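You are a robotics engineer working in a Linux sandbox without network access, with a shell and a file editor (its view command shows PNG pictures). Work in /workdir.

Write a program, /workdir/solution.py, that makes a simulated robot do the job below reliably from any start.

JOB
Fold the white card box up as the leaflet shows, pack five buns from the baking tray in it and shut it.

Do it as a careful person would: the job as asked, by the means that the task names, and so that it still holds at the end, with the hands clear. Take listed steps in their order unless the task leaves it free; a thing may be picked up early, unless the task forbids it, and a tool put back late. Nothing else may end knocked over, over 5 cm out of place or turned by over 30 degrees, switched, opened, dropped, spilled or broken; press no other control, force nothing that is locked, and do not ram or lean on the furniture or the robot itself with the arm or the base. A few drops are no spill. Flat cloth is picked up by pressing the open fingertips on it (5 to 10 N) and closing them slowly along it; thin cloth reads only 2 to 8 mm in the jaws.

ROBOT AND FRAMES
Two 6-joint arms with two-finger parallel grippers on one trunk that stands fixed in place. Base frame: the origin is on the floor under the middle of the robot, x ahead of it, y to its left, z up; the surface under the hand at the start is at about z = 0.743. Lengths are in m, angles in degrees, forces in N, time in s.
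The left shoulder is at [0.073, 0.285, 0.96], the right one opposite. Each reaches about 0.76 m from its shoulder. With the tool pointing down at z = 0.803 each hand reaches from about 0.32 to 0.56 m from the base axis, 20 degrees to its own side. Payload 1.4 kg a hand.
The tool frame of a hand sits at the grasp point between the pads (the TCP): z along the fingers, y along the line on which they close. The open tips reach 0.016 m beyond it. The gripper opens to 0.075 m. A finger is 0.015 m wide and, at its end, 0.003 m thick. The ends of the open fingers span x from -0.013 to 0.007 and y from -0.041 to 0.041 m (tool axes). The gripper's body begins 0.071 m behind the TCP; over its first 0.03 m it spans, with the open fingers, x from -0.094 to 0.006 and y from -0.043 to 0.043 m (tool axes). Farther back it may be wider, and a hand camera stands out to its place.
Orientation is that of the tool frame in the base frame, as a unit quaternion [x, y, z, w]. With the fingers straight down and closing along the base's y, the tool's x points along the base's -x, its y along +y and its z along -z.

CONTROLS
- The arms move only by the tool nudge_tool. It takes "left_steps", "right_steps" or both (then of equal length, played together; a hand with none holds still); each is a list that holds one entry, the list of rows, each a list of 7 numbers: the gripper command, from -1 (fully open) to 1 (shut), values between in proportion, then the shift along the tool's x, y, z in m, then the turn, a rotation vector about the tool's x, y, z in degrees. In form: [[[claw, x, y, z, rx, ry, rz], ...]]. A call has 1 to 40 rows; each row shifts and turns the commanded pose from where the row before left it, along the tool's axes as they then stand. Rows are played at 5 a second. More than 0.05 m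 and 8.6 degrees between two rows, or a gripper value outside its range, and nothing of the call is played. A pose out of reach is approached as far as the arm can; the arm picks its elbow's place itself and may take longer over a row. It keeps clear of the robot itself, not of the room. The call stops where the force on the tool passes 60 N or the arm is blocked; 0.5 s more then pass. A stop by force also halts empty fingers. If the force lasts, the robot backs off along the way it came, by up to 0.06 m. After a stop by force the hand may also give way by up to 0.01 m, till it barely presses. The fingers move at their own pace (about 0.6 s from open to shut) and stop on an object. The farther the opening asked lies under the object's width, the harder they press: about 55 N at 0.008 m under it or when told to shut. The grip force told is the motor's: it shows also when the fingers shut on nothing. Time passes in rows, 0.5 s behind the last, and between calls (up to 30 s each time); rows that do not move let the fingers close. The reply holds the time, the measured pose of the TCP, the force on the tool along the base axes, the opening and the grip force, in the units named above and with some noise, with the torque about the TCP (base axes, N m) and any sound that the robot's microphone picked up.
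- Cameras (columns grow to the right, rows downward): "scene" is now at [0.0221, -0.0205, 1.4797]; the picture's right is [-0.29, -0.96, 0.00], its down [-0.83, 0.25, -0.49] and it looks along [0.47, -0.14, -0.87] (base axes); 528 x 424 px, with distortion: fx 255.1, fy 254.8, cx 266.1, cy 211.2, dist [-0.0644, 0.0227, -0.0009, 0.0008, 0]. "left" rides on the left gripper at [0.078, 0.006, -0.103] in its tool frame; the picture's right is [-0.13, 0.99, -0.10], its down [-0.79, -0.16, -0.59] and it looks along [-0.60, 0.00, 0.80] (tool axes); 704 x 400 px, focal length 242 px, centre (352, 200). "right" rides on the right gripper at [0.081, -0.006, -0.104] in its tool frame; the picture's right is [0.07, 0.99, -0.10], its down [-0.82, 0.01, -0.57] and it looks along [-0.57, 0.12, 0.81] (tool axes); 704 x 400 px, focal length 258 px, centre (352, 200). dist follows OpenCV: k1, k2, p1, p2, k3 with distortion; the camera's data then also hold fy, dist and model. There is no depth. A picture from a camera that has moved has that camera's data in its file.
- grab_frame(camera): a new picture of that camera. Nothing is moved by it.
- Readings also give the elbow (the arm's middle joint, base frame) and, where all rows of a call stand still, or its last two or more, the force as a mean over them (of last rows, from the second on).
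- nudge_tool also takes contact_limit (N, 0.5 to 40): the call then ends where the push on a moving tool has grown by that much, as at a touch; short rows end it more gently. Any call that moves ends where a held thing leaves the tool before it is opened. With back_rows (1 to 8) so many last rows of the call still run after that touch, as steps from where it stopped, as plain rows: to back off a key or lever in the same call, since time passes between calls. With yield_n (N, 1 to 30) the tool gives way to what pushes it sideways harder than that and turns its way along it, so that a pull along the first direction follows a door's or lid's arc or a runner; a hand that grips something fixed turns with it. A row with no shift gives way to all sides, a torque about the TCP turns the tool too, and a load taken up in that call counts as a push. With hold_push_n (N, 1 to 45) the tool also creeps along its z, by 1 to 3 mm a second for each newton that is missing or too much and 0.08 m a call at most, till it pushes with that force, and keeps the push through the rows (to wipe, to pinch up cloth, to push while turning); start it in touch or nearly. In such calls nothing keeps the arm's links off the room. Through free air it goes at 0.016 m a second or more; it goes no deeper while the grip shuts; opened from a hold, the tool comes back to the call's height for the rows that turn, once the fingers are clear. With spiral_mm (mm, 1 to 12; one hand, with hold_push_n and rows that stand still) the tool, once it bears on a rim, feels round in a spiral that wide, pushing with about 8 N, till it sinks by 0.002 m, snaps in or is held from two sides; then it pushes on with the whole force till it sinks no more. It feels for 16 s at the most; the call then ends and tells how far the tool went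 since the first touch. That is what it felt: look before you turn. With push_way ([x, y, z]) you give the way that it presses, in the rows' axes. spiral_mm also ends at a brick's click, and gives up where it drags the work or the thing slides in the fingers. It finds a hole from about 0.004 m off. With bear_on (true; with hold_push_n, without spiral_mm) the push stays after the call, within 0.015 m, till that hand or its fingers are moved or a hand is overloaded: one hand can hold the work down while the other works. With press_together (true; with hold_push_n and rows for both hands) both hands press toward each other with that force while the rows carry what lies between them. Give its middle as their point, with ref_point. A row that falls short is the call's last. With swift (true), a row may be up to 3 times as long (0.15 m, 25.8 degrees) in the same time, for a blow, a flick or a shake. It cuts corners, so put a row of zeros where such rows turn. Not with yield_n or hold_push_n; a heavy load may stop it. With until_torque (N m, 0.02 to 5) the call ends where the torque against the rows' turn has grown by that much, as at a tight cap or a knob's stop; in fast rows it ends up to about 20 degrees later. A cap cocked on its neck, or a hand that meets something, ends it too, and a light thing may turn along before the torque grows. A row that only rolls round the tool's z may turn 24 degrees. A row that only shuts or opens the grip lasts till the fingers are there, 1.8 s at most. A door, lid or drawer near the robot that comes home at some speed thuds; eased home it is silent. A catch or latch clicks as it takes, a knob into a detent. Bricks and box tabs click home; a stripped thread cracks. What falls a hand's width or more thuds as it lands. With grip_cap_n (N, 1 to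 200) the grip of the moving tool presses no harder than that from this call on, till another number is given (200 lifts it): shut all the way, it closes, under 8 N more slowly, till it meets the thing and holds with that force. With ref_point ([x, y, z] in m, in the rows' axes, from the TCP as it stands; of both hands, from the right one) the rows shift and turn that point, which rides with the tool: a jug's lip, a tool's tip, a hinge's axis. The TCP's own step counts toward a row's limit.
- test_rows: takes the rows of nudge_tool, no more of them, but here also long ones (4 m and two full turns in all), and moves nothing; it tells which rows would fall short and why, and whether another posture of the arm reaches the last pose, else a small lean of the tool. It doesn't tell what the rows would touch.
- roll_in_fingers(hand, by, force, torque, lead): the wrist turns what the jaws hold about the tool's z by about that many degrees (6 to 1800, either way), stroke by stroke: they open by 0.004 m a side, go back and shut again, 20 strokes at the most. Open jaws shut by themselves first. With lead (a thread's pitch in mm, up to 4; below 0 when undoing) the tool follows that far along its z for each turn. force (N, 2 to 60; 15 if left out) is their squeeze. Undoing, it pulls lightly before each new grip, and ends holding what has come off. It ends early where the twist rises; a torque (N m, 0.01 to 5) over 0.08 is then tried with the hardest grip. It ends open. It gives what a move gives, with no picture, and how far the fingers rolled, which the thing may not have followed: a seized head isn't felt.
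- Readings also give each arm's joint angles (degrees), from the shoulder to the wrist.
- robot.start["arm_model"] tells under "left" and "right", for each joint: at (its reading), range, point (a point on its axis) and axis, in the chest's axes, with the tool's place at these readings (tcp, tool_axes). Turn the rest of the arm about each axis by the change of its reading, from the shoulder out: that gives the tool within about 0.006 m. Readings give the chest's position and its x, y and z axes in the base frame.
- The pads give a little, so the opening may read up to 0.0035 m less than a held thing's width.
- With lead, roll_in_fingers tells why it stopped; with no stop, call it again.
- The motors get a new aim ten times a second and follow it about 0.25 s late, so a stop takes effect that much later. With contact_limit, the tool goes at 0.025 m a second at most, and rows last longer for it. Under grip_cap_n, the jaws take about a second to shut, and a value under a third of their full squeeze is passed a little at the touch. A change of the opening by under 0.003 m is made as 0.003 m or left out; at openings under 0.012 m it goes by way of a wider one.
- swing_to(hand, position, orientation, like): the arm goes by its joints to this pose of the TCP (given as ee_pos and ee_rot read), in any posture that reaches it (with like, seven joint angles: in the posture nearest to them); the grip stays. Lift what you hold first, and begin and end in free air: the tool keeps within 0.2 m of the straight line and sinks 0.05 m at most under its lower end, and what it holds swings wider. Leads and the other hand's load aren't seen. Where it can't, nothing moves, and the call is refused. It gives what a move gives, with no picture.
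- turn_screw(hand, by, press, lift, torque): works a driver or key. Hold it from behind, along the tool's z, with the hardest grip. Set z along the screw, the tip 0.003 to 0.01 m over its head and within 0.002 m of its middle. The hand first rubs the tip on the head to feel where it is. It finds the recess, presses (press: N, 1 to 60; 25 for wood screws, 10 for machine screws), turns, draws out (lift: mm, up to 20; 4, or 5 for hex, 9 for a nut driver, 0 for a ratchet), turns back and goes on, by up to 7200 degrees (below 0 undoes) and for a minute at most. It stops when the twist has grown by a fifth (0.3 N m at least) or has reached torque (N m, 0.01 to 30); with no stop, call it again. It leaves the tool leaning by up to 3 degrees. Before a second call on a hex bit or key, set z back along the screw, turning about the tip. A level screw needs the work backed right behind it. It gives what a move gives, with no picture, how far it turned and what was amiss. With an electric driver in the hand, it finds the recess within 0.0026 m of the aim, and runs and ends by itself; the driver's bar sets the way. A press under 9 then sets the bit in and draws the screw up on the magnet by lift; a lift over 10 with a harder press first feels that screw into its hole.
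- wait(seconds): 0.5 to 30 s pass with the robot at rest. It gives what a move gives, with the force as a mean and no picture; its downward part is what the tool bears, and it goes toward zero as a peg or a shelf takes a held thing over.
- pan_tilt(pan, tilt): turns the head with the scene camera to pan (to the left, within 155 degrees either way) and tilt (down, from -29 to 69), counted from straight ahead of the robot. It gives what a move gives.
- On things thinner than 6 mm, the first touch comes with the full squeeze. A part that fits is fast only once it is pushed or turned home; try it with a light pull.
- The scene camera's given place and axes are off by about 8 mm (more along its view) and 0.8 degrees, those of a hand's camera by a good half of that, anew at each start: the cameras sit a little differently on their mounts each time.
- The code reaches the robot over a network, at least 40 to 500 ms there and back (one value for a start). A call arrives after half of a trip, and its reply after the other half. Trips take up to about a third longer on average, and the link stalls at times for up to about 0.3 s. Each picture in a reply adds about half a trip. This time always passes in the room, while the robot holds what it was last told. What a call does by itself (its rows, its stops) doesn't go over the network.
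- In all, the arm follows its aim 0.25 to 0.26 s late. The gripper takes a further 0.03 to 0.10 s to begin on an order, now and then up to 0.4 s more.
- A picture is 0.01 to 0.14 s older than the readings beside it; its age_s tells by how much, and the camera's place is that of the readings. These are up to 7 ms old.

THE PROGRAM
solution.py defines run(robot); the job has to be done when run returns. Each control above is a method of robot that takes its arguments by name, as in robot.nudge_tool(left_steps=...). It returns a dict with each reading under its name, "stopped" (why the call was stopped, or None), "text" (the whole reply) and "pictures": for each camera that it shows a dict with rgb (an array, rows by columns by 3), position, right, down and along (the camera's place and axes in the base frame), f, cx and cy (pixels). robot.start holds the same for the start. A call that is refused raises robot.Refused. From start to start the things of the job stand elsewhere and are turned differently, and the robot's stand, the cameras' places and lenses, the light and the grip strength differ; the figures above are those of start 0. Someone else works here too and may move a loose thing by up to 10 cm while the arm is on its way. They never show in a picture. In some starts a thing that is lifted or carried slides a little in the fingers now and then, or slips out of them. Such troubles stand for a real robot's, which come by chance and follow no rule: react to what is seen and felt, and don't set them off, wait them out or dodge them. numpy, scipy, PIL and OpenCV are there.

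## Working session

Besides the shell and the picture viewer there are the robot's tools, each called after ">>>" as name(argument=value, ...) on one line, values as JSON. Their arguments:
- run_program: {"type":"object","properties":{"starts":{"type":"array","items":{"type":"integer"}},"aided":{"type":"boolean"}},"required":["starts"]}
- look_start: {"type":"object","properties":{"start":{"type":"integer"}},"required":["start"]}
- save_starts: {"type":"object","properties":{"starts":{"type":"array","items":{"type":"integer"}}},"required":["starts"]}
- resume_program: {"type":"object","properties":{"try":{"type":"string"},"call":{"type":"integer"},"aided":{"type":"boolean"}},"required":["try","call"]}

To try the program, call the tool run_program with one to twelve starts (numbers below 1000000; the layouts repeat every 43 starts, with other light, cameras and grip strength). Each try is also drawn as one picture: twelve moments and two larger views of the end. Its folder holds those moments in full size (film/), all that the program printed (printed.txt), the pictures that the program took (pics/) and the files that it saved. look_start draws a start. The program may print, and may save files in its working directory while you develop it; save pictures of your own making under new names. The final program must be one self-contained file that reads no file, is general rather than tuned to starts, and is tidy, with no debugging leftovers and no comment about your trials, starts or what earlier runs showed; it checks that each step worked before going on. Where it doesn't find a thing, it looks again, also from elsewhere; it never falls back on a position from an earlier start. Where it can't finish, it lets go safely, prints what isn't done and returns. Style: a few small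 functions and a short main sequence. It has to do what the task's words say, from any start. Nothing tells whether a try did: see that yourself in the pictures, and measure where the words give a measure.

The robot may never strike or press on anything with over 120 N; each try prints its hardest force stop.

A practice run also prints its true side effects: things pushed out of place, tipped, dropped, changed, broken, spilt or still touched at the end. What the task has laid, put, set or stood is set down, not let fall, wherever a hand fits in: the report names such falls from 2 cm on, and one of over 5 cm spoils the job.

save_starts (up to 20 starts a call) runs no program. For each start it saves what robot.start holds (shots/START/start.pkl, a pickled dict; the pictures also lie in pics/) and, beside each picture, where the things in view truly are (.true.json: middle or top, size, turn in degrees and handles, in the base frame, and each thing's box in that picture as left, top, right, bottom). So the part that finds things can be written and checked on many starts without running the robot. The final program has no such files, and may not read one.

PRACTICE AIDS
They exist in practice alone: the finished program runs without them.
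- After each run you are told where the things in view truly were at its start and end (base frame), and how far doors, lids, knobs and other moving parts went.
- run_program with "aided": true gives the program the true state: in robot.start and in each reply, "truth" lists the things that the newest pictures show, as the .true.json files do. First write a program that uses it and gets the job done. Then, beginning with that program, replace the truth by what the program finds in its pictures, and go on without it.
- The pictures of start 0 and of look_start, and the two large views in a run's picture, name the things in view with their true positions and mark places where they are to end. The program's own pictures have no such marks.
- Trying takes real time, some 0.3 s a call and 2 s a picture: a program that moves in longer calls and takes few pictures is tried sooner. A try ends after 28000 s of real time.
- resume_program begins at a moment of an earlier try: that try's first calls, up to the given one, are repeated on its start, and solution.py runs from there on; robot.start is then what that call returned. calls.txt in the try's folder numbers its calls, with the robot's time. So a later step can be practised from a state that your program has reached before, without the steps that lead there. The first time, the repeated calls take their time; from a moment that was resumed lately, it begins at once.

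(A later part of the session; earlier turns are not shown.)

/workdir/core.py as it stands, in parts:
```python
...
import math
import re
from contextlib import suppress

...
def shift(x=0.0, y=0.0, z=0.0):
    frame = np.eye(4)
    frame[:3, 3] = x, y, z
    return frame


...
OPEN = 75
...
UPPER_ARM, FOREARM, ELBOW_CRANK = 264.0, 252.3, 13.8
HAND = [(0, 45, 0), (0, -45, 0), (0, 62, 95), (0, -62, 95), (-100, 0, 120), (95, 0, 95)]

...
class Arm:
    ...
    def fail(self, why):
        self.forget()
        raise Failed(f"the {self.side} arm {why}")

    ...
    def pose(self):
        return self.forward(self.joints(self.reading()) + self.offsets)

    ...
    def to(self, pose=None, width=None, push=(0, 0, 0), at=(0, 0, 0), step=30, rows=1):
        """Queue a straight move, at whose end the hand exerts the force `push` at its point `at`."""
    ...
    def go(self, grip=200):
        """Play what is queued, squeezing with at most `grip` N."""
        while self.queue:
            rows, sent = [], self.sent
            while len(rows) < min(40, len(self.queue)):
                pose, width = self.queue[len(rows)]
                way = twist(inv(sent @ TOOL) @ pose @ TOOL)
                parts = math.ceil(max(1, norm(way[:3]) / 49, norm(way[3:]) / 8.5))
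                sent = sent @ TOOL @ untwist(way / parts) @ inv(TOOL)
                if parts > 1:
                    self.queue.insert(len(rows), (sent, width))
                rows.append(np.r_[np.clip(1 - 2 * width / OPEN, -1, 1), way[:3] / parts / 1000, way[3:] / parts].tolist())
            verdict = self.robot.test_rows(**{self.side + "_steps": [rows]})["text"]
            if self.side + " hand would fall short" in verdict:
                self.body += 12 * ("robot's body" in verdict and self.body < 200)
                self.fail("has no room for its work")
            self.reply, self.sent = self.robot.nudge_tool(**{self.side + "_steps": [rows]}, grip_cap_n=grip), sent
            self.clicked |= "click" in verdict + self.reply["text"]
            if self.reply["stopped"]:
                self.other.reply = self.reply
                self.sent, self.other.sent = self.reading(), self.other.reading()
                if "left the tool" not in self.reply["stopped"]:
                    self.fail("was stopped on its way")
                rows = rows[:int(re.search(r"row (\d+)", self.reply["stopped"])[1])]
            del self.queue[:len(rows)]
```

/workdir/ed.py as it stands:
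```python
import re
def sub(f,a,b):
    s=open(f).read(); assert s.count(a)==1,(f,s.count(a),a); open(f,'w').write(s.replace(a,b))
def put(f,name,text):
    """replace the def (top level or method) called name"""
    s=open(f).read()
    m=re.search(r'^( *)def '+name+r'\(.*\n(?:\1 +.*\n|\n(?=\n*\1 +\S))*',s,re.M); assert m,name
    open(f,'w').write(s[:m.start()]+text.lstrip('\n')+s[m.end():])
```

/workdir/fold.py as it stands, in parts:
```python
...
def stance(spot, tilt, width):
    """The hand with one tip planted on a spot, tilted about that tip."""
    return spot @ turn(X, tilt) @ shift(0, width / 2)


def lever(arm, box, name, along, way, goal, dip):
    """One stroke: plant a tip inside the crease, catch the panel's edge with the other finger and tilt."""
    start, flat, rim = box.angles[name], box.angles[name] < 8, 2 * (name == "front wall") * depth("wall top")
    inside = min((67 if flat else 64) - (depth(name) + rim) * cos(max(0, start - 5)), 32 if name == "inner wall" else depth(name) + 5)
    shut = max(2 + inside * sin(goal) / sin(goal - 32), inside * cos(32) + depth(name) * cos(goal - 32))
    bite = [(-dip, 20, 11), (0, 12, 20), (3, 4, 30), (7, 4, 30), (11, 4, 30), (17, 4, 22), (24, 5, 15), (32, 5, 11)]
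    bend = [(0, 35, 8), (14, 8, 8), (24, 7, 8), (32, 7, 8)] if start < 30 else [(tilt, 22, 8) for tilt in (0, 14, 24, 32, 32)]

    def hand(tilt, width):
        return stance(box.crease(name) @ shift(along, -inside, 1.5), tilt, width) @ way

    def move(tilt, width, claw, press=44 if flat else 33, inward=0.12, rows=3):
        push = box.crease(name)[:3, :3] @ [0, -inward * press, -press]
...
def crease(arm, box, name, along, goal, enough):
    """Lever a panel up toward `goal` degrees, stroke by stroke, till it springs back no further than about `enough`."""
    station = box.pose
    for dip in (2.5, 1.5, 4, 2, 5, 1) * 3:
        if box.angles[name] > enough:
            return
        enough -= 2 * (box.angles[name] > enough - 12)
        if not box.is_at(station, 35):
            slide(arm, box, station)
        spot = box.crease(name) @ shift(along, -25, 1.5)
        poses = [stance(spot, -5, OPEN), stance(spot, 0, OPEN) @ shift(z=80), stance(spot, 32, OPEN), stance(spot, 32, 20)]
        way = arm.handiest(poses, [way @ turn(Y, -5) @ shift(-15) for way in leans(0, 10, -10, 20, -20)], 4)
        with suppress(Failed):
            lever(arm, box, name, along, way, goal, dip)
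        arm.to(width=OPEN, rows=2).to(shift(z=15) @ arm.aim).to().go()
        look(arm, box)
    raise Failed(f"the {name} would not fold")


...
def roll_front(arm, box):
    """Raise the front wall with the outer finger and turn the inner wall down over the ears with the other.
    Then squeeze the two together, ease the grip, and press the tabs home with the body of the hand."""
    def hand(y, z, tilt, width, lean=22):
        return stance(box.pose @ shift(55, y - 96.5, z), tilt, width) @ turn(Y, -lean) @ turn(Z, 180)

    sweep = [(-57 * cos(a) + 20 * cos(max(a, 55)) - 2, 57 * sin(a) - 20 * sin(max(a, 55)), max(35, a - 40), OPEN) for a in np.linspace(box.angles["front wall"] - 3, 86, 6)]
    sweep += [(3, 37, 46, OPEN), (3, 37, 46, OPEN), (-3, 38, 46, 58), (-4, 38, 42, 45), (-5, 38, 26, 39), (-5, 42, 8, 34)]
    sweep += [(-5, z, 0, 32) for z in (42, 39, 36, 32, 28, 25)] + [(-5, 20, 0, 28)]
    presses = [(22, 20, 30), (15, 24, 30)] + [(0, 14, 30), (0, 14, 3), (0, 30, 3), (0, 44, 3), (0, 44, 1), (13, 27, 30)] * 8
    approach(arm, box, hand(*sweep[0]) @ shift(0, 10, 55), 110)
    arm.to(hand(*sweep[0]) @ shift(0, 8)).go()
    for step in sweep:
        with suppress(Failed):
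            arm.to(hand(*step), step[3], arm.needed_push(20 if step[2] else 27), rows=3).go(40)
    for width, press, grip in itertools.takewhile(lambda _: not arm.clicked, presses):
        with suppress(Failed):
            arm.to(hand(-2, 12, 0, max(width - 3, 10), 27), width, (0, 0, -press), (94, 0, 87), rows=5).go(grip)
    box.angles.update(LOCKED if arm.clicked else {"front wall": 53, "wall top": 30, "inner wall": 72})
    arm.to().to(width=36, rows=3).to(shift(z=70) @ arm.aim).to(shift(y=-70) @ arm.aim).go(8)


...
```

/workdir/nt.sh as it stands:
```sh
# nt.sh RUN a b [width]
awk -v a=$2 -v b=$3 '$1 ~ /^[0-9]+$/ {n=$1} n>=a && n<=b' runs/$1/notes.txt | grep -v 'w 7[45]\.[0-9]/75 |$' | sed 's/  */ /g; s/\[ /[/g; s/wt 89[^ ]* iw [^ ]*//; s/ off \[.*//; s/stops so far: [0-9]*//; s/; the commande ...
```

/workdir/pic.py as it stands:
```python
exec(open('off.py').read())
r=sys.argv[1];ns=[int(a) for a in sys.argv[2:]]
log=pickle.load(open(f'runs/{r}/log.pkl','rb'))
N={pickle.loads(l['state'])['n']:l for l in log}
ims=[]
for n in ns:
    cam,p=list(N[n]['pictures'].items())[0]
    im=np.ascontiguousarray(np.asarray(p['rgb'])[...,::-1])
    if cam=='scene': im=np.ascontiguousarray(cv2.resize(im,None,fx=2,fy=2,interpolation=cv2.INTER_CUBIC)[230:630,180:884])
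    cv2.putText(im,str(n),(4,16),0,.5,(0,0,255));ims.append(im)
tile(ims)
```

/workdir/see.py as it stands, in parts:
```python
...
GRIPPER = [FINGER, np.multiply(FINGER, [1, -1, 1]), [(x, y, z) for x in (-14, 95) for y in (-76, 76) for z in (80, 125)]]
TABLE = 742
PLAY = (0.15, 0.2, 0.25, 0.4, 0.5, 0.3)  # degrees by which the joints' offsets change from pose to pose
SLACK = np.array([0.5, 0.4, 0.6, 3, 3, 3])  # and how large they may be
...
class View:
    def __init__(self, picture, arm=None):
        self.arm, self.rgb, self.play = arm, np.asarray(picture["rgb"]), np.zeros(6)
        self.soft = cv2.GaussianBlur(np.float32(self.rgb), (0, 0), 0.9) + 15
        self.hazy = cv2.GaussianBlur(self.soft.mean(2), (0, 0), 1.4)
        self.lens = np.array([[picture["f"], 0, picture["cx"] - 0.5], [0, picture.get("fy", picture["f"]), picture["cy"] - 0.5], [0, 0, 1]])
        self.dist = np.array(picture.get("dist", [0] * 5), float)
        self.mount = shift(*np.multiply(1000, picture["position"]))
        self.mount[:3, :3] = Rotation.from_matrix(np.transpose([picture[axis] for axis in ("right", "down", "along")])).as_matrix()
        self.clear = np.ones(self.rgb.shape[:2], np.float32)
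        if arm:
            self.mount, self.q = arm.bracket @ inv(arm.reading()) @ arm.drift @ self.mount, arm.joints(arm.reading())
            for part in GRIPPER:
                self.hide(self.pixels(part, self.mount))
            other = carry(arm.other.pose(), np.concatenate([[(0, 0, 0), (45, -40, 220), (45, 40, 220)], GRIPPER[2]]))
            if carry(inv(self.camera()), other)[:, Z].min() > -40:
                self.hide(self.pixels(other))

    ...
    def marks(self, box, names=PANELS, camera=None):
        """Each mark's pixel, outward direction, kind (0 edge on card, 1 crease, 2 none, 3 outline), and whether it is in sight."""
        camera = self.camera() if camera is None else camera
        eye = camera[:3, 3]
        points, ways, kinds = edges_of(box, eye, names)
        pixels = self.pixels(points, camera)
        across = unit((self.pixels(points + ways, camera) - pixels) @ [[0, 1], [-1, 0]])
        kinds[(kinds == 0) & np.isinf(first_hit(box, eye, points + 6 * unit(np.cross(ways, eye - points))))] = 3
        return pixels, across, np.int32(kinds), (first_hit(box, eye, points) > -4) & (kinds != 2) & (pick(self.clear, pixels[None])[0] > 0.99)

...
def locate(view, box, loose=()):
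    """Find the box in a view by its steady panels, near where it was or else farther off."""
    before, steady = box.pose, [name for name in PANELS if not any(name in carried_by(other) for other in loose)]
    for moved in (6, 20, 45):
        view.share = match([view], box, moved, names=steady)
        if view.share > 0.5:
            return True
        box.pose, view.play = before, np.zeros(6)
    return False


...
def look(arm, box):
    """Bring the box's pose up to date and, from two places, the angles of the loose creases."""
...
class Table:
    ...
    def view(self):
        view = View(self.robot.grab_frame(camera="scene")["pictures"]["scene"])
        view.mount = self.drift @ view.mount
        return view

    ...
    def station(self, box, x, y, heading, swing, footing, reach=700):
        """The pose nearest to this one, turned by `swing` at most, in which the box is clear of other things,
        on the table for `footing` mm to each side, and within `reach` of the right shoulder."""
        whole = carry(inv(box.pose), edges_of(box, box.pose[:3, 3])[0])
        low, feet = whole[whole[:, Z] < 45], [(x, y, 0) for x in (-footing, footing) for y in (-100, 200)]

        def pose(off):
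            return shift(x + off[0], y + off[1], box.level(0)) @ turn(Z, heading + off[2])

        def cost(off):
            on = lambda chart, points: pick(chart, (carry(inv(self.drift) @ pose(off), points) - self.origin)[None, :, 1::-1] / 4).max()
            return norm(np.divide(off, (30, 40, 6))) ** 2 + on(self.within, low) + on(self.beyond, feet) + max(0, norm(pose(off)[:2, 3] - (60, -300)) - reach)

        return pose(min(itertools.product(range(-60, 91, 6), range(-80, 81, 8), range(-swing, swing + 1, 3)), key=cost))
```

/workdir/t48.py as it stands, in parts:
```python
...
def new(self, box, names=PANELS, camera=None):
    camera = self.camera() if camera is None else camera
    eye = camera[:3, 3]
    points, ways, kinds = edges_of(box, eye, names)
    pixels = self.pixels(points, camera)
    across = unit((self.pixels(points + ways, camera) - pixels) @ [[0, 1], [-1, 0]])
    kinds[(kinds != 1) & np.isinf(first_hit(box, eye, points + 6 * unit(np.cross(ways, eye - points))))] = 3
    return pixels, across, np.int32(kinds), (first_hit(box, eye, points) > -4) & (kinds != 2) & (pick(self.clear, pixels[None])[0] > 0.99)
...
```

```bash
cd /workdir && for s in 0 8 10 27 28; do echo == $s; python3 strokes.py 092_start$s | grep -E '^[0-9]+ (iw|Ls|Rs)' | grep -v -E ' 7[345]/0' | cut -c1-200; done; grep -c "left the tool" runs/092*/notes.txt
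```

```text
== 0
80 Ls 75/4(10) 65/4(8) 65/6(8) 65/10(7) 64/15(5) 64/20(2) 63/28(1) -> 23
111 Ls 75/23(10) 61/23(3) 56/42(1) 52/55(1) 48/64(4) 75/33(6) 75/33(-2) -> 33
134 Ls 75/33(10) 57/39(3) 36/82(-9) 17/114(-8) 12/125(0) 12/125(2) 75/71(5) -> 71
166 Ls 75/71(9) 55/77(0) 41/120(-8) 30/139(-5) 23/142(1) 23/142(3) 74/84(6) -> 84
224 Rs 75/3(-7) 66/4(-9) 66/6(-10) 66/9(-11) 66/16(-12) 65/21(-12) 64/29(-12) -> 21
255 Rs 75/21(-4) 60/22(-9) 58/42(-11) 53/54(-7) 46/60(-4) 75/30(5) 75/30(0) -> 30
278 Rs 75/30(-5) 59/34(-11) 38/77(-20) 17/112(-17) 12/122(-6) 12/122(-4) 75/70(3) -> 70
303 Rs 75/70(-3) 58/70(-10) 40/108(-18) 28/135(-10) 21/136(-5) 21/136(-2) 75/80(4) -> 80
328 Rs 75/80(-5) 52/87(-14) 44/125(-15) 29/138(-10) 26/138(-2) 26/138(-1) 75/81(6) -> 81
353 Rs 75/81(-5) 55/84(-13) 43/136(-18) 33/139(-9) 26/140(-7) 26/140(-4) 75/83(3) -> 83
491 iw 75/11+14(-2) 60/12+14(-7) 59/24+7(-7) 57/32+12(-8) 55/41+12(-8) 75/19+12(0) 75/19+12(0) -> 19
514 iw 75/19+12(-1) 59/19+12(-7) 56/33+6(-7) 54/42+9(-8) 51/54+10(-8) 75/27+10(1) 75/27+10(0) -> 27
537 iw 75/27+10(-2) 57/32+2(-8) 48/52+10(-10) 41/68+13(-10) 35/84+12(-10) 75/44+12(0) 75/44+12(1) -> 44
560 iw 75/44+12(2) 59/44+12(-5) 39/75+8(-13) 22/107+9(-12) 14/137+4(-6) 14/138+4(-3) 75/78+4(6) -> 78
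585 iw 75/78+4(-3) 57/78+4(-10) 36/94+4(-17) 20/147+4(-15) 16/152+4(-10) 16/152+4(-9) 75/90+4(0) -> 90
== 8
65 Ls 74/6(9) 66/7(8) 66/10(7) 65/14(6) 65/19(5) 64/25(4) 63/33(2) -> 26
96 Ls 75/26(10) 60/28(5) 55/48(1) 50/63(0) 44/79(-1) 75/41(1) 75/41(-3) -> 41
119 Ls 74/41(10) 52/54(1) 34/89(-6) 21/119(-8) 15/135(0) 15/135(2) 75/76(1) -> 76
151 Ls 74/76(12) 57/77(4) 42/122(-3) 33/138(-4) 27/142(1) 26/143(4) 75/84(5) -> 84
209 Rs 75/12(-6) 64/13(-9) 61/33(-8) 56/45(-4) 51/49(-3) 75/24(0) 75/24(-2) -> 24
232 Rs 75/24(-6) 63/24(-8) 60/45(-10) 56/59(-8) 52/70(-6) 74/36(5) 74/36(0) -> 36
255 Rs 74/36(-6) 59/41(-10) 39/82(-18) 22/111(-15) 13/123(-6) 13/124(-3) 75/70(5) -> 70
280 Rs 75/70(-6) 59/70(-12) 40/119(-20) 28/137(-12) 24/137(-5) 24/137(-3) 75/81(2) -> 81
305 Rs 75/81(-6) 59/81(-12) 46/124(-17) 36/137(-13) 28/140(-7) 28/140(-4) 75/83(4) -> 83
448 iw 75/14+12(-2) 60/14+12(-8) 56/28+5(-6) 53/35+9(-4) 49/44+9(-1) 75/20+9(1) 75/20+9(2) -> 20 18
471 iw 75/20+9(-1) 58/21+9(-7) 56/35+6(-6) 53/46+9(-7) 51/59+7(-7) 75/30+7(2) 75/30+7(2) -> 30
494 iw 75/30+7(-1) 54/36+3(-9) 45/56+10(-10) 38/72+12(-9) 30/90+12(-10) 75/48+12(2) 75/48+12(2) -> 48
517 iw 75/48+12(-1) 56/48+12(-8) 33/83+8(-15) 18/133+7(-11) 14/140+6(-6) 14/140+6(-5) 75/81+6(4) -> 81
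== 10
50 Ls 74/21(7) 62/21(1) 59/40(-2) 56/54(-4) 52/65(-3) 75/32(3) 75/32(2) -> 32
73 Ls 75/32(6) 62/33(0) 56/55(-4) 49/69(-3) 44/82(-2) 44/82(0) 75/44(4) -> 44
98 Ls 75/44(5) 61/45(-2) 52/72(-7) 29/106(-15) 19/135(-10) 18/137(-6) 75/76(-1) -> 76
130 Ls 75/76(9) 54/84(-1) 42/128(-6) 33/142(-7) 32/142(-4) 32/142(-3) 75/83(0) -> 83
188 Rs 75/21(-4) 62/22(-8) 59/42(-11) 55/54(-8) 47/59(-7) 75/30(3) 75/30(-1) -> 30 33
211 Rs 75/30(-3) 61/30(-8) 56/49(-10) 51/62(-6) 47/72(-3) 44/71(0) 75/40(6) -> 40 42
236 Rs 75/40(-3) 60/40(-9) 52/63(-12) 46/80(-8) 35/100(-10) 17/122(-12) 75/68(3) -> 68
261 Rs 75/68(-4) 53/75(-12) 39/113(-16) 31/135(-11) 26/141(-10) 23/143(-7) 75/82(1) -> 82
286 Rs 75/82(-3) 60/82(-9) 46/127(-16) 38/138(-13) 33/143(-11) 29/147(-8) 75/86(2) -> 86
393 iw 75/2+0(2) 64/2+0(-4) 64/2+2(-4) 64/4+4(-4) 63/6+6(-5) 63/9+8(-6) 63/12+12(-7) -> 11
424 iw 75/11+14(0) 61/12+14(-6) 60/25+6(-6) 58/32+11(-8) 57/40+12(-9) 75/17+12(0) 75/17+12(-1) -> 17 21
447 iw 75/17+12(0) 61/18+12(-6) 58/34+3(-6) 56/40+10(-7) 54/50+10(-8) 75/24+10(-1) 75/24+10(-1) -> 24 21
470 iw 75/24+10(0) 60/25+10(-6) 57/43+2(-7) 55/50+8(-8) 51/61+8(-9) 75/31+8(0) 75/31+8(0) -> 31
493 iw 75/31+8(1) 59/31+8(-6) 54/53+8(-7) 49/68+2(-8) 44/84+2(-9) 75/43+2(1) 75/43+2(0) -> 43
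516 iw 75/43+2(0) 58/43+2(-6) 43/75+4(-11) 24/102+15(-14) 17/128+18(-11) 17/128+18(-8) 75/73+7(0) -> 73 77
541 iw 75/73+7(0) 58/73+7(-7) 37/87+9(-15) 22/135+16(-13) 17/141+15(-11) 17/141+15(-9) 75/82+6(0) -> 82 86
837 iw 74/83+28(-1) 74/83+28(-1) 74/83+28(1) 75/83+28(3) 75/83+28(5) 75/82+27(4) 75/81+27(3) -> 99 89
== 27
95 Ls 75/22(10) 61/23(4) 56/42(1) 51/56(1) 48/66(1) 74/34(5) 74/34(2) -> 34
118 Ls 74/34(10) 60/34(3) 46/69(-4) 25/102(-11) 14/134(-9) 14/134(-5) 75/75(0) -> 75
152 Ls 74/75(10) 55/79(0) 43/118(-6) 34/137(-6) 30/141(-3) 27/144(-1) 75/85(2) -> 85
217 Rs 75/21(-5) 62/21(-9) 60/41(-11) 57/54(-9) 54/65(-9) 74/33(0) 74/33(0) -> 33
240 Rs 74/33(-5) 61/33(-9) 52/60(-13) 41/84(-11) 20/114(-14) 13/124(-7) 74/67(3) -> 67
265 Rs 74/67(-4) 58/69(-10) 40/106(-18) 30/135(-11) 26/137(-7) 23/139(-4) 75/80(2) -> 80
290 Rs 75/80(-3) 55/84(-12) 42/134(-16) 35/137(-9) 32/139(-6) 28/142(-4) 74/84(5) -> 84
419 iw 75/12+12(-3) 62/14+12(-7) 60/26+7(-8) 59/33+11(-9) 57/44+12(-9) 75/21+12(-2) 75/21+12(-2) -> 21
442 iw 75/21+12(-1) 60/21+12(-6) 54/40+3(-5) 51/47+7(-2) 48/58+6(-1) 75/28+6(3) 75/28+6(1) -> 28
465 iw 75/28+6(-1) 59/29+6(-8) 55/49+2(-7) 49/63+7(-8) 41/75+12(-9) 74/39+12(1) 74/39+12(-1) -> 39
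488 iw 74/39+12(1) 58/39+12(-6) 39/72+9(-13) 20/107+13(-13) 14/133+10(-7) 14/133+10(-6) 75/75+10(2) -> 75
513 iw 75/75+10(0) 52/75+10(-10) 32/98+4(-14) 21/142+7(-11) 16/148+6(-9) 16/148+6(-7) 75/86+6(0) -> 86
== 28
65 Ls 75/21(5) 61/21(0) 59/41(-2) 56/54(-5) 53/66(-7) 75/26(0) 75/26(1) -> 26
88 Ls 75/26(5) 63/26(1) 58/47(-2) 53/63(-4) 46/79(-5) 75/43(3) 75/43(2) -> 43
111 Ls 75/43(7) 59/43(0) 36/86(-10) 22/117(-9) 17/136(-6) 16/137(-4) 75/78(1) -> 78
143 Ls 75/78(10) 52/85(-1) 44/126(-4) 36/138(-5) 31/142(-3) 28/146(-1) 75/86(3) -> 86
208 Rs 75/20(-3) 60/19(-9) 56/38(-9) 52/49(-6) 46/54(-4) 75/27(3) 75/27(-1) -> 27
231 Rs 75/27(-4) 61/27(-9) 57/47(-11) 52/61(-8) 47/68(-6) 75/36(1) 75/36(-2) -> 36
254 Rs 75/36(-5) 54/46(-13) 38/80(-17) 19/113(-16) 15/124(-8) 12/124(-6) 75/71(4) -> 71
279 Rs 75/71(-5) 52/76(-14) 39/119(-17) 31/136(-14) 28/138(-9) 28/138(-8) 75/81(3) -> 81
304 Rs 75/81(-3) 52/85(-13) 41/135(-15) 36/137(-10) 28/140(-4) 28/140(-1) 75/82(7) -> 82
440 iw 75/13+13(-2) 62/14+13(-7) 60/26+7(-8) 59/34+11(-9) 56/47+10(-10) 75/22+10(-1) 75/22+10(-1) -> 22 28
463 iw 75/22+10(1) 60/22+10(-5) 55/41+3(-5) 51/51+6(-4) 47/64+3(-4) 75/33+3(2) 75/33+3(1) -> 33 41
486 iw 75/33+3(0) 58/37+3(-6) 43/63+10(-12) 22/95+13(-15) 15/132+10(-11) 15/132+10(-8) 75/75+10(1) -> 75
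511 iw 75/75+10(-2) 55/75+10(-10) 33/102+6(-16) 21/145+6(-13) 12/122+4(4) 14/150+4(-6) 75/88+4(-2) -> 88
runs/092_start0/notes.txt:2
runs/092_start10/notes.txt:1
runs/092_start12/notes.txt:3
runs/092_start14/notes.txt:0
runs/092_start2/notes.txt:1
runs/092_start20/notes.txt:1
runs/092_start27/notes.txt:1
runs/092_start28/notes.txt:1
runs/092_start35/notes.txt:3
runs/092_start37/notes.txt:1
runs/092_start8/notes.txt:1
runs/092_start9/notes.txt:3
```

```bash
cd /workdir && for s in 9 35 12; do grep -B1 -A2 "left the tool" runs/092_start$s/notes.txt | sed 's/  */ /g; s/\[ /[/g; s/stops so far: [0-9]*//' | cut -c1-300; echo; done | head -42
```

```text
815 1227s r [56 -90 23] err [1 -1 11 0 0 0] w 20.6/22 F[-2 1 23] g1 | Ls88 Rs88 fw89 wt65 iw96
817 1230s r [57 -91 29] err [2 2 17 1 0 -1] w 14.9/15 | 390 194 748 -21 wt60 iw109 stopped in row 5 (right hand): the held thing left the tool; the commanded pose is now the measured one
819 1233s r [57 -92 26] err [2 2 14 1 -1 0] w 8.4/0 F[2 3 20] g33 | 390 196 748 -20 fw90 wt61 iw118
821 1235s r [56 -92 26] err [1 2 14 1 -1 0] w 8.4/0 F[1 1 20] g33 | iw119
--
1035 1542s l [52 259 -3] err [-13 -2 -9 0 3 1] w 13.4/13 F[0 -2 23] g7 | Rw156
1037 1546s l [73 264 16] err [-19 3 11 2 -28 0] w 12.2/75 | Rw119 stopped in row 8 (left hand): the held thing left the tool; the commanded pose is now the measured one
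1039 1550s l [83 260 4] err [-10 -1 0 0 3 0] w 74.9/75 F[-4 0 6] g0 | 402 133 748 3 Rw89
1041 1552s l [75 258 5] err [-18 -4 -14 -1 5 0] w 74.9/75 | 402 132 748 3
--
1119 1666s l [-61 232 1] err [8 1 -7 0 -2 0] w 19.9/14 F[-1 0 29] g2 | Lw150
1121 1669s l [-73 229 18] err [-11 -2 12 -2 3 -1] w 14.2/14 | 420 132 748 -3 Lw123 stopped in row 3 (left hand): the held thing left the tool; the commanded pose is now the measured one
1123 1672s l [-59 232 0] err [1 1 -4 0 0 0] w 13.2/14 F[-6 0 29] g0 | 420 132 748 -4 Lw158
1125 1677s l [-136 232 106] err [-46 1 102 -6 19 -4] w 74.4/75 | 415 131 748 -2 Lw87

811 1088s r [56 -83 30] err [1 3 5 1 0 0] w 31.0/32 | wt43 iw100
813 1090s r [57 -81 30] err [2 7 10 2 -1 0] w 28.1/28 | 406 199 743 -21 Ls86 Rs86 wt44 iw101 stopped in row 3 (right hand): the held thing left the tool; the commanded pose is now the measured one
815 1092s r [54 -86 23] err [-1 3 11 0 0 1] w 22.9/22 F[2 2 24] g4 | RF90 fw89 wt48 iw106
817 1094s r [54 -90 22] err [-1 3 10 1 -1 0] w 15.4/15 F[0 2 25] g5 | Ls87 Rs87 wt56 iw110
--
992 1320s l [51 260 -2] err [-12 -1 -7 0 3 1] w 13.6/13 F[1 -2 21] g5 | Rw156
994 1322s l [72 265 16] err [-20 4 12 2 -28 0] w 13.0/75 | 403 145 743 0 Rw119 stopped in row 3 (left hand): the held thing left the tool; the commanded pose is now the measured one
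996 1327s l [87 262 5] err [-5 1 1 1 2 0] w 74.8/75 F[-3 -1 5] g0 | 401 142 743 1 Rw87
998 1329s l [75 257 5] err [-17 -4 -15 -1 4 0] w 74.8/75 |
--
1105 1464s l [-61 231 2] err [1 0 -2 0 0 1] w 13.3/13 F[-7 0 26] g3 |
1107 1465s l [-82 226 21] err [11 -5 17 -3 31 0] w 13.0/75 | 423 139 743 -1 Lw116 stopped in row 1 (left hand): the held thing left the tool; the commanded pose is now the measured one
1109 1468s l [-83 222 20] err [10 -9 16 -3 32 -1] w 12.8/75 | 423 138 743 0 Lw119  stopped in row 8 (left hand): the arm was blocked (hand on something outside); the commanded pose is now the measured one
 ?? fail left was stopped on its way ['fold_the_wings_and_the_flap', 'crease', 'lever', 'go']

687 882s r [56 -82 28] err [1 6 8 2 -1 0] w 29.0/28 F[2 2 6] g7 | Ls85 Rs85 wt12 iw124
689 884s r [58 -82 32] err [3 7 20 0 -3 1] w 22.7/22 | 428 177 746 -15 Ls87 Rs87 wt20 iw126 stopped in row 5 (right hand): the held thing left the tool; the commanded pose is now the measured one
691 887s r [58 -84 31] err [3 8 19 2 -3 0] w 15.3/15 | 428 179 745 -15 wt36 iw124 stopped in row 7 (right hand): the held thing left the tool; the commanded pose is now the measured one
693 889s r [58 -87 27] err [3 6 15 1 -3 0] w 10.3/0 F[0 3 17] g25 | 429 179 745 -15 Ls88 Rs88 fw91 wt47
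695 891s r [58 -87 27] err [3 6 15 1 -3 0] w 10.9/0 F[-2 1 17] g6 | fw90 wt49 iw122
--
975 1218s l [-61 231 0] err [11 0 -8 0 -2 1] w 17.0/14 F[-7 0 26] g4 | Lw156
977 1220s l [-76 227 17] err [-13 -5 12 -2 4 0] w 14.7/13 | 434 134 745 -1 Lw105 stopped in row 3 (left hand): the held thing left the tool; the commanded pose is now the measured one
979 1222s l [-57 230 -1] err [5 -1 -5 -1 -1 0] w 12.0/13 F[-7 -1 28] g0 | 440 133 745 -4 Lw107
981 1226s l [-88 230 1] err [4 -1 -3 0 -2 0] w 74.5/75 F[-5 -1 12] g0 | 445 132 745 -4 Lw84
```

```bash
cd /workdir && ls runs/092_start0; cat gr.py | head -30; python3 gr.py 092_start0 092_start8 092_start35 | cut -c1-200
```

```text
calls.txt
film
film.png
log.pkl
notes.txt
pics
printed.txt
solution.py
table.pkl
import sys,re,glob
for p in sys.argv[1:]:
  for d in sorted(glob.glob(f'runs/{p}*')):
    L=open(d+'/notes.txt').read().split('\n');out=[]
    for i,l in enumerate(L):
        if 'free_side' in l and 'err' in L[i+1]:
            e=[int(v) for v in re.search(r'err \[(.*?)\]',L[i+1])[1].split()];w=float(re.search(r' w ([\d.]+)',L[i+1])[1])
            out.append(f"{L[i+1].split()[2]}{w:.0f}({e[0]},{e[1]},{e[2]})"+'SLIP'*any('held thing' in x for x in L[i+1:i+7]))
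    if out: print(d[5:],*out)
092_start0 r40(-2,0,2)SLIP r40(1,-2,-3) l41(-2,-1,-1) r37(-1,1,-2) l40(1,2,-1) r38(-1,0,-1)SLIP r34(7,-1,5) r40(0,-1,-2) r41(-2,-1,-2) r41(-1,-2,-2)
092_start8 r43(-1,1,-1) l41(-3,-1,-2) r42(5,-1,-1) l41(1,4,0) r40(-1,0,0) r43(-1,1,-2) r44(5,-3,-2)
092_start35 r44(0,-2,0) l42(0,0,0) r43(1,-1,-2) l42(0,2,0) r44(1,3,1) r44(4,-1,1) r44(4,-2,1)
```

```bash
cd /workdir && awk '/8 raise_the_back/{f=1} /9 pack_the/{f=0} f' runs/092_start0/notes.txt | grep -E ' r \[|buns|free' | sed 's/  */ /g; s/\[ /[/g; s/stops so far: [0-9]*//; s/; the comm.*//' | grep -v ' 2[12][0-9]\] err' | tail -62 | cut -c1-170
```

```text
1350 1787s r [72 -438 0] err [-1 1 -2 0 0 0] w 36.6/0 |
1352 1793s r [-2 8 74] err [-2 3 -2 0 0 0] w 36.6/0 F[-5 -6 -1] g5 |
1355 1795s r [0 4 76] err [0 -1 0 0 0 0] w 36.6/0 |
1357 1798s r [-1 4 7] err [-1 -1 1 0 0 0] w 36.6/0 |
1359 1801s r [2 -12 31] err [2 -3 -1 0 0 0] w 54.5/55 |
 buns [34 45] [-2 8] [93 -361] [40 -554] [165 -406] true [38 53 14] [1 15 14] [169 -401 15] [98 -355 15] [43 -548 15]
 buns [28 44] [-8 7] true [38 54 14] [1 15 14] [170 -401 15] [98 -355 15] [44 -548 15]
 buns [32 46] [-6 8] true [38 54 14] [1 15 14] [170 -401 15] [98 -355 15] [44 -548 15]
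 free_side -0.78
 buns [36 49] [-40 52] [40 -553] [93 -360] [165 -404] true [38 53 14] [-37 57 14] [170 -402 15] [98 -356 15] [44 -549 15]
1384 1851s r [41 -551 67] err [1 2 -1 0 0 0] w 74.6/75 |
 buns [138 -413] [23 -549] [74 -369] true [38 53 14] [-37 57 14] [170 -402 15] [98 -356 15] [44 -549 15]
1387 1853s r [24 -549 67] err [1 1 -1 0 0 0] w 74.6/75 |
 buns [136 -411] [72 -367] [21 -548] [72 -748] [-35 -762] true [38 53 14] [-37 57 14] [170 -402 15] [98 -356 15] [44 -549 15]
 free_side 1.0
1390 1862s r [25 -539 1] err [-1 0 -1 0 0 0] w 37.6/0 |
1392 1866s r [61 -503 80] err [61 -508 6 -3 4 -109] w 21.1/0 | stopped in row 11 (right hand): the held thing left the tool
1394 1871s r [-2 6 76] err [-2 1 2 0 0 0] w 0.3/0 |
1397 1873s r [0 4 74] err [0 -1 0 0 0 0] w 0.3/0 |
1399 1880s r [-44 -656 208] err [-2 -1 -5 0 0 0] w 74.9/75 |
 buns [36 48] [-40 52] [30 -538] [93 -362] [167 -407] true [38 53 14] [-37 57 14] [37 -534 15] [171 -401 15] [99 -358 15]
1402 1884s r [32 -539 69] err [1 0 1 0 0 0] w 74.9/75 |
 buns [74 -369] [16 -535] [138 -414] [12 -760] true [38 53 14] [-37 57 14] [37 -534 15] [171 -401 15] [99 -358 15]
1405 1886s r [16 -534 69] err [1 1 1 0 0 0] w 74.9/75 |
 buns [15 -533] [73 -367] [139 -409] true [38 53 14] [-37 57 14] [37 -534 15] [171 -401 15] [99 -358 15]
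 free_side 0.13
1408 1896s r [23 -533 7] err [7 -1 5 0 -1 0] w 34.0/0 |
1410 1898s r [7 -526 31] err [0 0 1 0 0 0] w 54.8/55 |
 buns [36 46] [-40 52] [45 -540] [96 -363] [170 -406] true [38 53 14] [-37 57 14] [50 -537 15] [175 -402 15] [101 -359 15]
1415 1906s r [44 -539 67] err [0 1 -1 0 0 0] w 74.9/75 |
 buns [30 -539] [78 -373] [143 -414] true [38 53 14] [-37 57 14] [50 -537 15] [175 -402 15] [101 -359 15]
1418 1909s r [31 -538 67] err [1 1 -1 0 0 0] w 74.9/75 |
 buns [30 -537] [77 -371] [143 -412] [12 -759] true [38 53 14] [-37 57 14] [50 -537 15] [175 -402 15] [101 -359 15]
 free_side -0.07
1421 1918s r [29 -539 0] err [0 -1 -2 -1 0 0] w 40.3/0 |
1423 1924s r [-3 6 73] err [-3 1 -3 0 0 0] w 39.9/0 |
1426 1927s r [-3 6 73] err [-3 1 -3 0 0 0] w 39.9/0 |
1428 1931s r [-1 5 4] err [-1 0 -2 0 0 0] w 39.9/0 |
1430 1933s r [1 -12 28] err [1 -2 -4 0 0 0] w 55.1/55 |
 buns [-5 3] [34 46] [-40 52] [96 -363] [172 -406] true [38 53 14] [-37 57 14] [-1 8 14] [175 -402 15] [101 -359 15]
1435 1946s r [95 -360 66] err [-1 3 -2 0 0 0] w 74.9/75 |
 buns [86 -365] [154 -407] true [39 52 14] [-37 57 14] [-1 8 14] [174 -402 15] [100 -359 15]
1438 1948s r [84 -363 65] err [-2 2 -3 0 0 0] w 74.9/75 |
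 buns [86 -365] [154 -405] true [39 52 14] [-37 57 14] [-1 8 14] [174 -402 15] [100 -359 15]
 free_side -1.0
1441 1958s r [88 -375 0] err [-2 -1 -2 0 0 0] w 40.9/0 |
1443 1963s r [34 -44 74] err [-3 1 1 0 0 0] w 40.9/0 F[-5 -6 0] g2 |
1446 1966s r [38 -47 72] err [1 -2 -1 0 0 0] w 40.9/0 |
1448 1970s r [39 -45 6] err [2 0 3 0 0 0] w 40.9/0 |
1450 1972s r [37 -56 26] err [0 -1 -5 0 0 0] w 54.8/55 F[5 6 -2] g0 |
 buns [35 45] [-5 1] [33 -36] [-39 52] [170 -409] true [38 53 14] [-37 57 14] [-1 8 14] [39 -31 14] [176 -402 15]
1455 1985s r [170 -409 69] err [0 0 1 0 0 0] w 74.9/75 |
 buns [156 -409] true [39 52 14] [-37 57 14] [-1 8 14] [39 -31 14] [175 -403 15]
1458 1988s r [154 -411 66] err [-2 -2 -2 0 0 0] w 74.9/75 |
 buns [156 -409] true [39 52 14] [-37 57 14] [-1 8 14] [39 -31 14] [175 -403 15]
 free_side -0.06
1461 1997s r [155 -411 0] err [-1 -2 -2 0 0 0] w 40.9/0 |
1463 2004s r [-38 -44 71] err [-1 1 -2 0 0 0] w 40.9/0 |
1466 2006s r [-37 -47 73] err [0 -2 0 0 0 0] w 40.9/0 |
1468 2009s r [-37 -47 5] err [0 -2 2 0 0 0] w 40.9/0 |
1470 2012s r [-37 -59 31] err [0 -4 0 0 0 0] w 54.8/55 |
 buns [34 46] [34 -35] [-40 -43] [-40 52] [-5 3] true [38 53 14] [-37 57 14] [-1 8 14] [39 -31 14] [-36 -40 14]
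```

```bash
cd /workdir && python3 gr.py 0 | cut -c1-210; grep -c 'w [345][0-9]\.[0-9]/0' runs/0[5-8]*/notes.txt | grep -v ':0' | head -30 | tr '\n' ' '; grep -B3 -A1 'held thing' runs/092_start0/notes.txt | head -5 | cut -c1-200; python3 pic.py 092_start0 1285 1388 1406 1419
```

```text
runs/082_start1/notes.txt:32 runs/082_start13/notes.txt:24 runs/082_start2/notes.txt:28 runs/082_start37/notes.txt:22 runs/084_start0/notes.txt:35 runs/084_start12/notes.txt:104 runs/084_start28/notes.txt:26 runs/084_start33/notes.txt:40 runs/084_start37/notes.txt:43 runs/084_start7/notes.txt:40 runs/088_start0/notes.txt:28 runs/088_start10/notes.txt:1 runs/088_start18/notes.txt:29 runs/088_start2/notes.txt:98 runs/088_start28/notes.txt:45 runs/088_start35/notes.txt:28 runs/088_start8/notes.txt:1 runs/088_start9/notes.txt:1     buns [  25 -541] [ -52 -495] [  31 -468] true [  98 -355   15] [  44 -548   15] [ 169 -401   15] [  51 -472   15] [ -37 -498   15]
    free_side 0.46
1287 1666s r [ -49 -495    4] err [-2  0  2  0  0  0] w 40.3/0 |
1289 1669s r [ -47 -496   70] err [ -47 -501   -3    0    0  170] w 31.7/0 | stopped in row 9 (right hand): the held thing left the tool; the commanded pose is now the measured one
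1291 1678s r [ 0  6 75] err [0 1 2 0 0 0] w 0.0/0 |Traceback (most recent call last):
  File "/workdir/gr.py", line 4, in <module>
    L=open(d+'/notes.txt').read().split('\n');out=[]
      ~~~~^^^^^^^^^^^^^^^^
FileNotFoundError: [Errno 2] No such file or directory: 'runs/004_start0/notes.txt'
```

View /workdir/v/a.png

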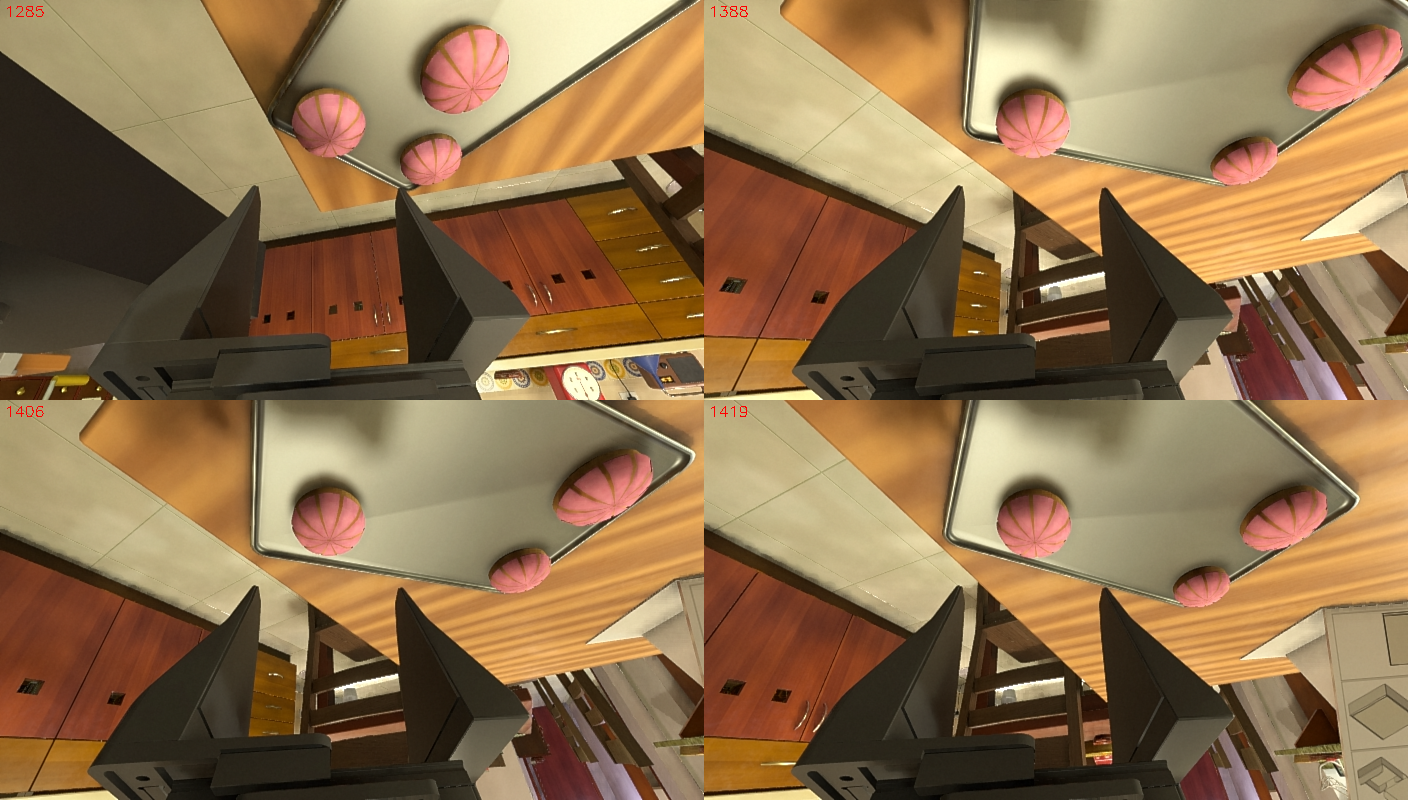

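```bash
cd /workdir && python3 gr.py 08 09[012] | cut -c1-210; for r in 084_start0 088_start0; do awk '/8 raise_the_back/{f=1} /9 pack_the/{f=0} f' runs/$r/notes.txt | grep -E ' r \[.* w [0-9.]*/0 ' | sed 's/  */ /g; s/\[ /[/g; s/stops so far: [0-9]*//; s/; the comm.*//' | grep -E -e '-[345][0-9][0-9] ' | cut -c1-130; done
```

```text
088_start0 r40(2,-2,0) l41(-2,1,-1) r41(-2,-1,0) l41(3,2,-1) r39(1,1,0) r42(2,0,-1) r40(1,-1,0)
088_start18 r46(0,-1,-1) l43(-2,-2,0) r43(0,0,0) l46(2,1,1) r46(0,2,0) r45(1,2,0) r43(0,4,1)
088_start28 r46(2,0,-1) l45(1,1,1) r0(10,8,18) r51(-2,-2,0) l48(1,1,1) r48(1,-1,2) r45(-1,1,-1) r47(0,2,1) l42(1,0,1) l49(-1,-1,1) l47(3,1,2) l47(3,1,1)
088_start35 r43(3,0,-1) l44(-1,0,1) r44(1,-1,1) l44(-1,0,1) r44(2,1,-2) r44(2,0,1) r44(4,1,6)
092_start0 r40(-2,0,2)SLIP r40(1,-2,-3) l41(-2,-1,-1) r37(-1,1,-2) l40(1,2,-1) r38(-1,0,-1)SLIP r34(7,-1,5) r40(0,-1,-2) r41(-2,-1,-2) r41(-1,-2,-2)
092_start10 r49(1,0,0) l47(-2,-1,0) r47(-1,-1,0) l48(2,2,0) r47(1,0,1) r48(1,-1,-2) r47(2,-2,-1)
092_start12 r50(1,3,-1) l46(1,0,-1) r47(0,0,-2) l50(2,1,-1) r50(-1,-1,0) r46(1,1,0) r47(2,1,3)
092_start2 r47(1,-1,-2) l44(-1,-1,-1) r46(-1,0,-1) l43(0,1,1) r45(0,-1,-1) r46(-3,1,1) r44(1,-1,0)
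092_start20 r44(1,-4,-2) l45(0,-1,0) r44(-1,0,1) l44(1,3,0) r44(-2,2,-1) r0(-3,1,-1) r44(2,0,2) r44(0,1,1)
092_start27 r44(0,3,-1) l45(2,-1,0) r44(0,-1,-1) l44(3,2,-1) r44(2,-3,0) l0(-8,-21,46) l0(7,0,24) l0(3,-7,23) l45(4,0,0) r44(3,0,0) l44(3,1,9) l38(2,3,0) l46(3,1,-1) r44(4,0,1)
092_start35 r44(0,-2,0) l42(0,0,0) r43(1,-1,-2) l42(0,2,0) r44(1,3,1) r44(4,-1,1) r44(4,-2,1)
092_start8 r43(-1,1,-1) l41(-3,-1,-2) r42(5,-1,-1) l41(1,4,0) r40(-1,0,0) r43(-1,1,-2) r44(5,-3,-2)
1185 1574s r [88 -364 6] err [0 -2 -1 0 0 0] w 41.3/0 | 
1187 1576s r [91 -363 19] err [2 -2 0 0 0 0] w 41.3/0 | 
1226 1645s r [155 -407 5] err [-3 3 -2 0 0 0] w 39.9/0 | 
1228 1646s r [157 -407 19] err [-1 3 0 0 0 0] w 39.9/0 | 
1270 1720s r [40 -477 7] err [2 0 -1 0 0 0] w 38.6/0 | 
1272 1722s r [41 -477 20] err [3 0 1 0 0 0] w 38.6/0 | 
1292 1759s r [-48 -502 7] err [0 -2 0 0 0 0] w 38.9/0 | 
1294 1761s r [-47 -503 21] err [2 -3 1 0 -1 0] w 38.9/0 | 
1311 1796s r [25 -555 6] err [-1 -1 -1 0 0 0] w 39.9/0 | 
1313 1798s r [28 -555 19] err [1 -1 0 0 0 0] w 39.9/0 | 
1388 1803s r [-50 -502 2] err [2 -2 0 -1 0 0] w 39.6/0 | , the hardest at 60 N
1425 1877s r [24 -547 2] err [-2 -1 0 0 0 0] w 40.9/0 | , the hardest at 60 N
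1465 1954s r [30 -480 2] err [1 1 0 0 0 0] w 39.3/0 | , the hardest at 60 N
1485 1992s r [86 -373 1] err [2 0 -1 0 0 0] w 41.6/0 | , the hardest at 60 N
1505 2030s r [149 -411 2] err [1 -1 0 0 0 0] w 39.9/0 | , the hardest at 60 N
```

```bash
cd /workdir && grep -h "^GENTLE" runs/0[78]*/solution.py | uniq -c; mkdir -p old/r092 && cp core.py see.py fold.py buns.py job.py old/r092/ && python3 - <<'E'
from ed import *
# core
sub('core.py',"import re\n","")
sub('core.py',"HAND = [(0, 45, 0), (0, -45, 0), (0, 62, 95), (0, -62, 95), (-100, 0, 120), (95, 0, 95)]",
 "HAND = [(0, 45, 0), (0, -45, 0), (0, 60, 95), (0, -60, 95), (92, 58, 95), (92, -58, 95), (-100, 0, 120)]")
sub('core.py','''                if "left the tool" not in self.reply["stopped"]:
                    self.fail("was stopped on its way")
                rows = rows[:int(re.search(r"row (\\d+)", self.reply["stopped"])[1])]
''','''                self.fail("lost its hold" if "left the tool" in self.reply["stopped"] else "was stopped on its way")
''')
# see
sub('see.py',"kinds[(kinds == 0) & np.isinf(","kinds[(kinds != 1) & np.isinf(")
sub('see.py',"            for part in GRIPPER:\n","            for part in GRIPPER + [HELD] * (arm.width == 0):\n")
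sub('see.py',"TABLE = 742\n","HELD = [(x, y, z) for x in (-22, 22) for y in (-38, 38) for z in (-3, 35)]\nTABLE = 742\n")
sub('see.py',"        if view.share > 0.5:\n","        if view.share > 0.48 + moved / 300:\n")
sub('see.py',"        low, feet = whole[whole[:, Z] < 45], [(x, y, 0) for x in (-footing, footing) for y in (-100, 200)]\n",
"        low, feet = whole[whole[:, Z] < 45], np.array([(x, y, 0) for x in (-footing, footing) for y in (-100, 200)])\n")
sub('see.py',"            return norm(np.divide(off, (30, 40, 6))) ** 2 + on(self.within, low) + on(self.beyond, feet) + max(0, norm(pose(off)[:2, 3] - (60, -300)) - reach)\n",
"            overhang = 0.4 * on(self.beyond, feet) + 0.6 * on(self.beyond, feet.clip(-97, (97, 200, 0)))\n            return norm(np.divide(off, (30, 40, 6))) ** 2 + on(self.within, low) + overhang + max(0, norm(pose(off)[:2, 3] - (60, -300)) - reach)\n")
# fold
sub('fold.py',"    shut = max(2 + inside","    shut = max(19, 2 + inside")
sub('fold.py','''        arm.to(width=OPEN, rows=2).to(shift(z=15) @ arm.aim).to().go()
        look(arm, box)
''','''        arm.to(width=OPEN, rows=2).to(shift(z=15) @ arm.aim).to().go()
        look(arm.to(shift(z=70) @ stance(spot, 0, OPEN) @ way), box)
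''')
sub('fold.py',"presses = [(22, 20, 30), (15, 24, 30)] + [(0, 14, 30), (0, 14, 3), (0, 30, 3), (0, 44, 3), (0, 44, 1), (13, 27, 30)] * 8",
"presses = [(22, 20, 40), (15, 24, 40)] + [(0, 14, 45), (0, 44, 45), (0, 14, 3), (0, 44, 3), (13, 27, 30), (0, 8, 7), (0, 44, 7), (13, 27, 7)] * 7")
E
grep -n "def look" -A14 see.py; grep -B3 -A3 "fail right has no room" runs/092_start27/notes.txt | cut -c1-260;  grep -B3 -A1 "fail left has no room for its work \['raise" runs/092_start{14,37}/notes.txt | cut -c1-300
```

```text
     59 GENTLE = 3.5  # N
291:def look(arm, box):
292-    """Bring the box's pose up to date and, from two places, the angles of the loose creases."""
293-    views = []
294-    for view in views_from(arm, viewpoints(arm, box)):
295-        if locate(view, box, box.loose):
296-            views.append(view)
297-        if len(views) > bool(box.loose):
298-            share = read_angles(views, box)
299-            arm.correct(view.play / 2)
300-            return share
301-    raise Failed("the box is not to be seen")
302-
303-
304-def approach(arm, box, pose, level=80, width=OPEN, grip=200):
305-    """Go to a pose close to the box, follow if that has moved, and take out what is left of the errors."""
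751 864s r [ 55 -98  13] err [ 0 -4  1 -2 -2 -1] w 9.7/0 F[-3 -1 35] g6 | Ls89 Rs89 wt76 iw104
753 866s r [ 55 -98  13] err [ 0 -4  1 -2 -2 -1] w 9.9/0 F[-2  1 35] g5 | wt80 iw100 heard: click, click
   TEST right hand would fall short: row 16 (row 16: joint 6 at its end (1 is at the shoulder); short by 0.025 m and 1.0 degrees; no clear posture reaches the last pose from here; it does with the tool turned by [-12.0, -8.0, -5.0] degrees about the base axes)
  ?? fail right has no room for its work ['attempt', 'lock_the_front', 'roll_front', 'go']
!! FAILED the right arm has no room for its work ['lock_the_front:1086', 'roll_front:853', 'go:280', '_fail:1376', 'fail:163']
756 869s r [ 57 -91  27] err [ 2  7 14  3  0 -1] w 29.6/30 | wt79
758 870s r [ 55 -95  61] err [ 0  3 -2  0  0  0] w 29.8/30 |
runs/092_start14/notes.txt-145 167s l [-112   15   24] err [-1  0  0  0  0  0] w 74.8/75 |
runs/092_start14/notes.txt-    approach 0.85 pose err [-0.5  1.6 -2.   0.6] off [ 0.   0.1  0.1 -0.1 -0.2 -0. ]
runs/092_start14/notes.txt-   TEST left hand would fall short: row 6 (row 6: the arm would meet the robot's body; short by 0.005 m and 1.0 degrees; no clear posture reaches the last pose from here; it does with the tool turned by [-12.0, 9.0, 2.0] degrees about the base axes)
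runs/092_start14/notes.txt:  ?? fail left has no room for its work ['raise_the_sides', 'crease', 'lever', 'go']
runs/092_start14/notes.txt-149 169s l [-111   13   38] err [1 0 0 0 0 1] w 74.8/75 |
--
runs/092_start37/notes.txt-    approach 0.84 pose err [-0.8 -3.6  2.3  0.6] off [-0.   0.1  0.1  0.  -0.1  0. ]
runs/092_start37/notes.txt-37 63s l [-120   20   -3] err [-9  5 -2  1  2  0] w 74.9/75 F[-3  1 29] g0 | left hand out of reach, approached as far as the arm can: row 10 (row 10: the arm would meet the robot's body; short by 0.003 m and 0.0 degrees)
runs/092_start37/notes.txt-   TEST left hand would fall short: row 1 (row 1: the arm would meet the robot's body; short by 0.005 m and 1.0 degrees; no clear posture reaches the last pose from here; it does with the tool turned by [-12.0, 8.0, 5.0] degrees about the base axes)
runs/092_start37/notes.txt:  ?? fail left has no room for its work ['raise_the_sides', 'crease', 'lever', 'go']
runs/092_start37/notes.txt-40 65s l [-119   19   21] err [ 1 -1  9 -1  1  0] w 74.9/75 |
```

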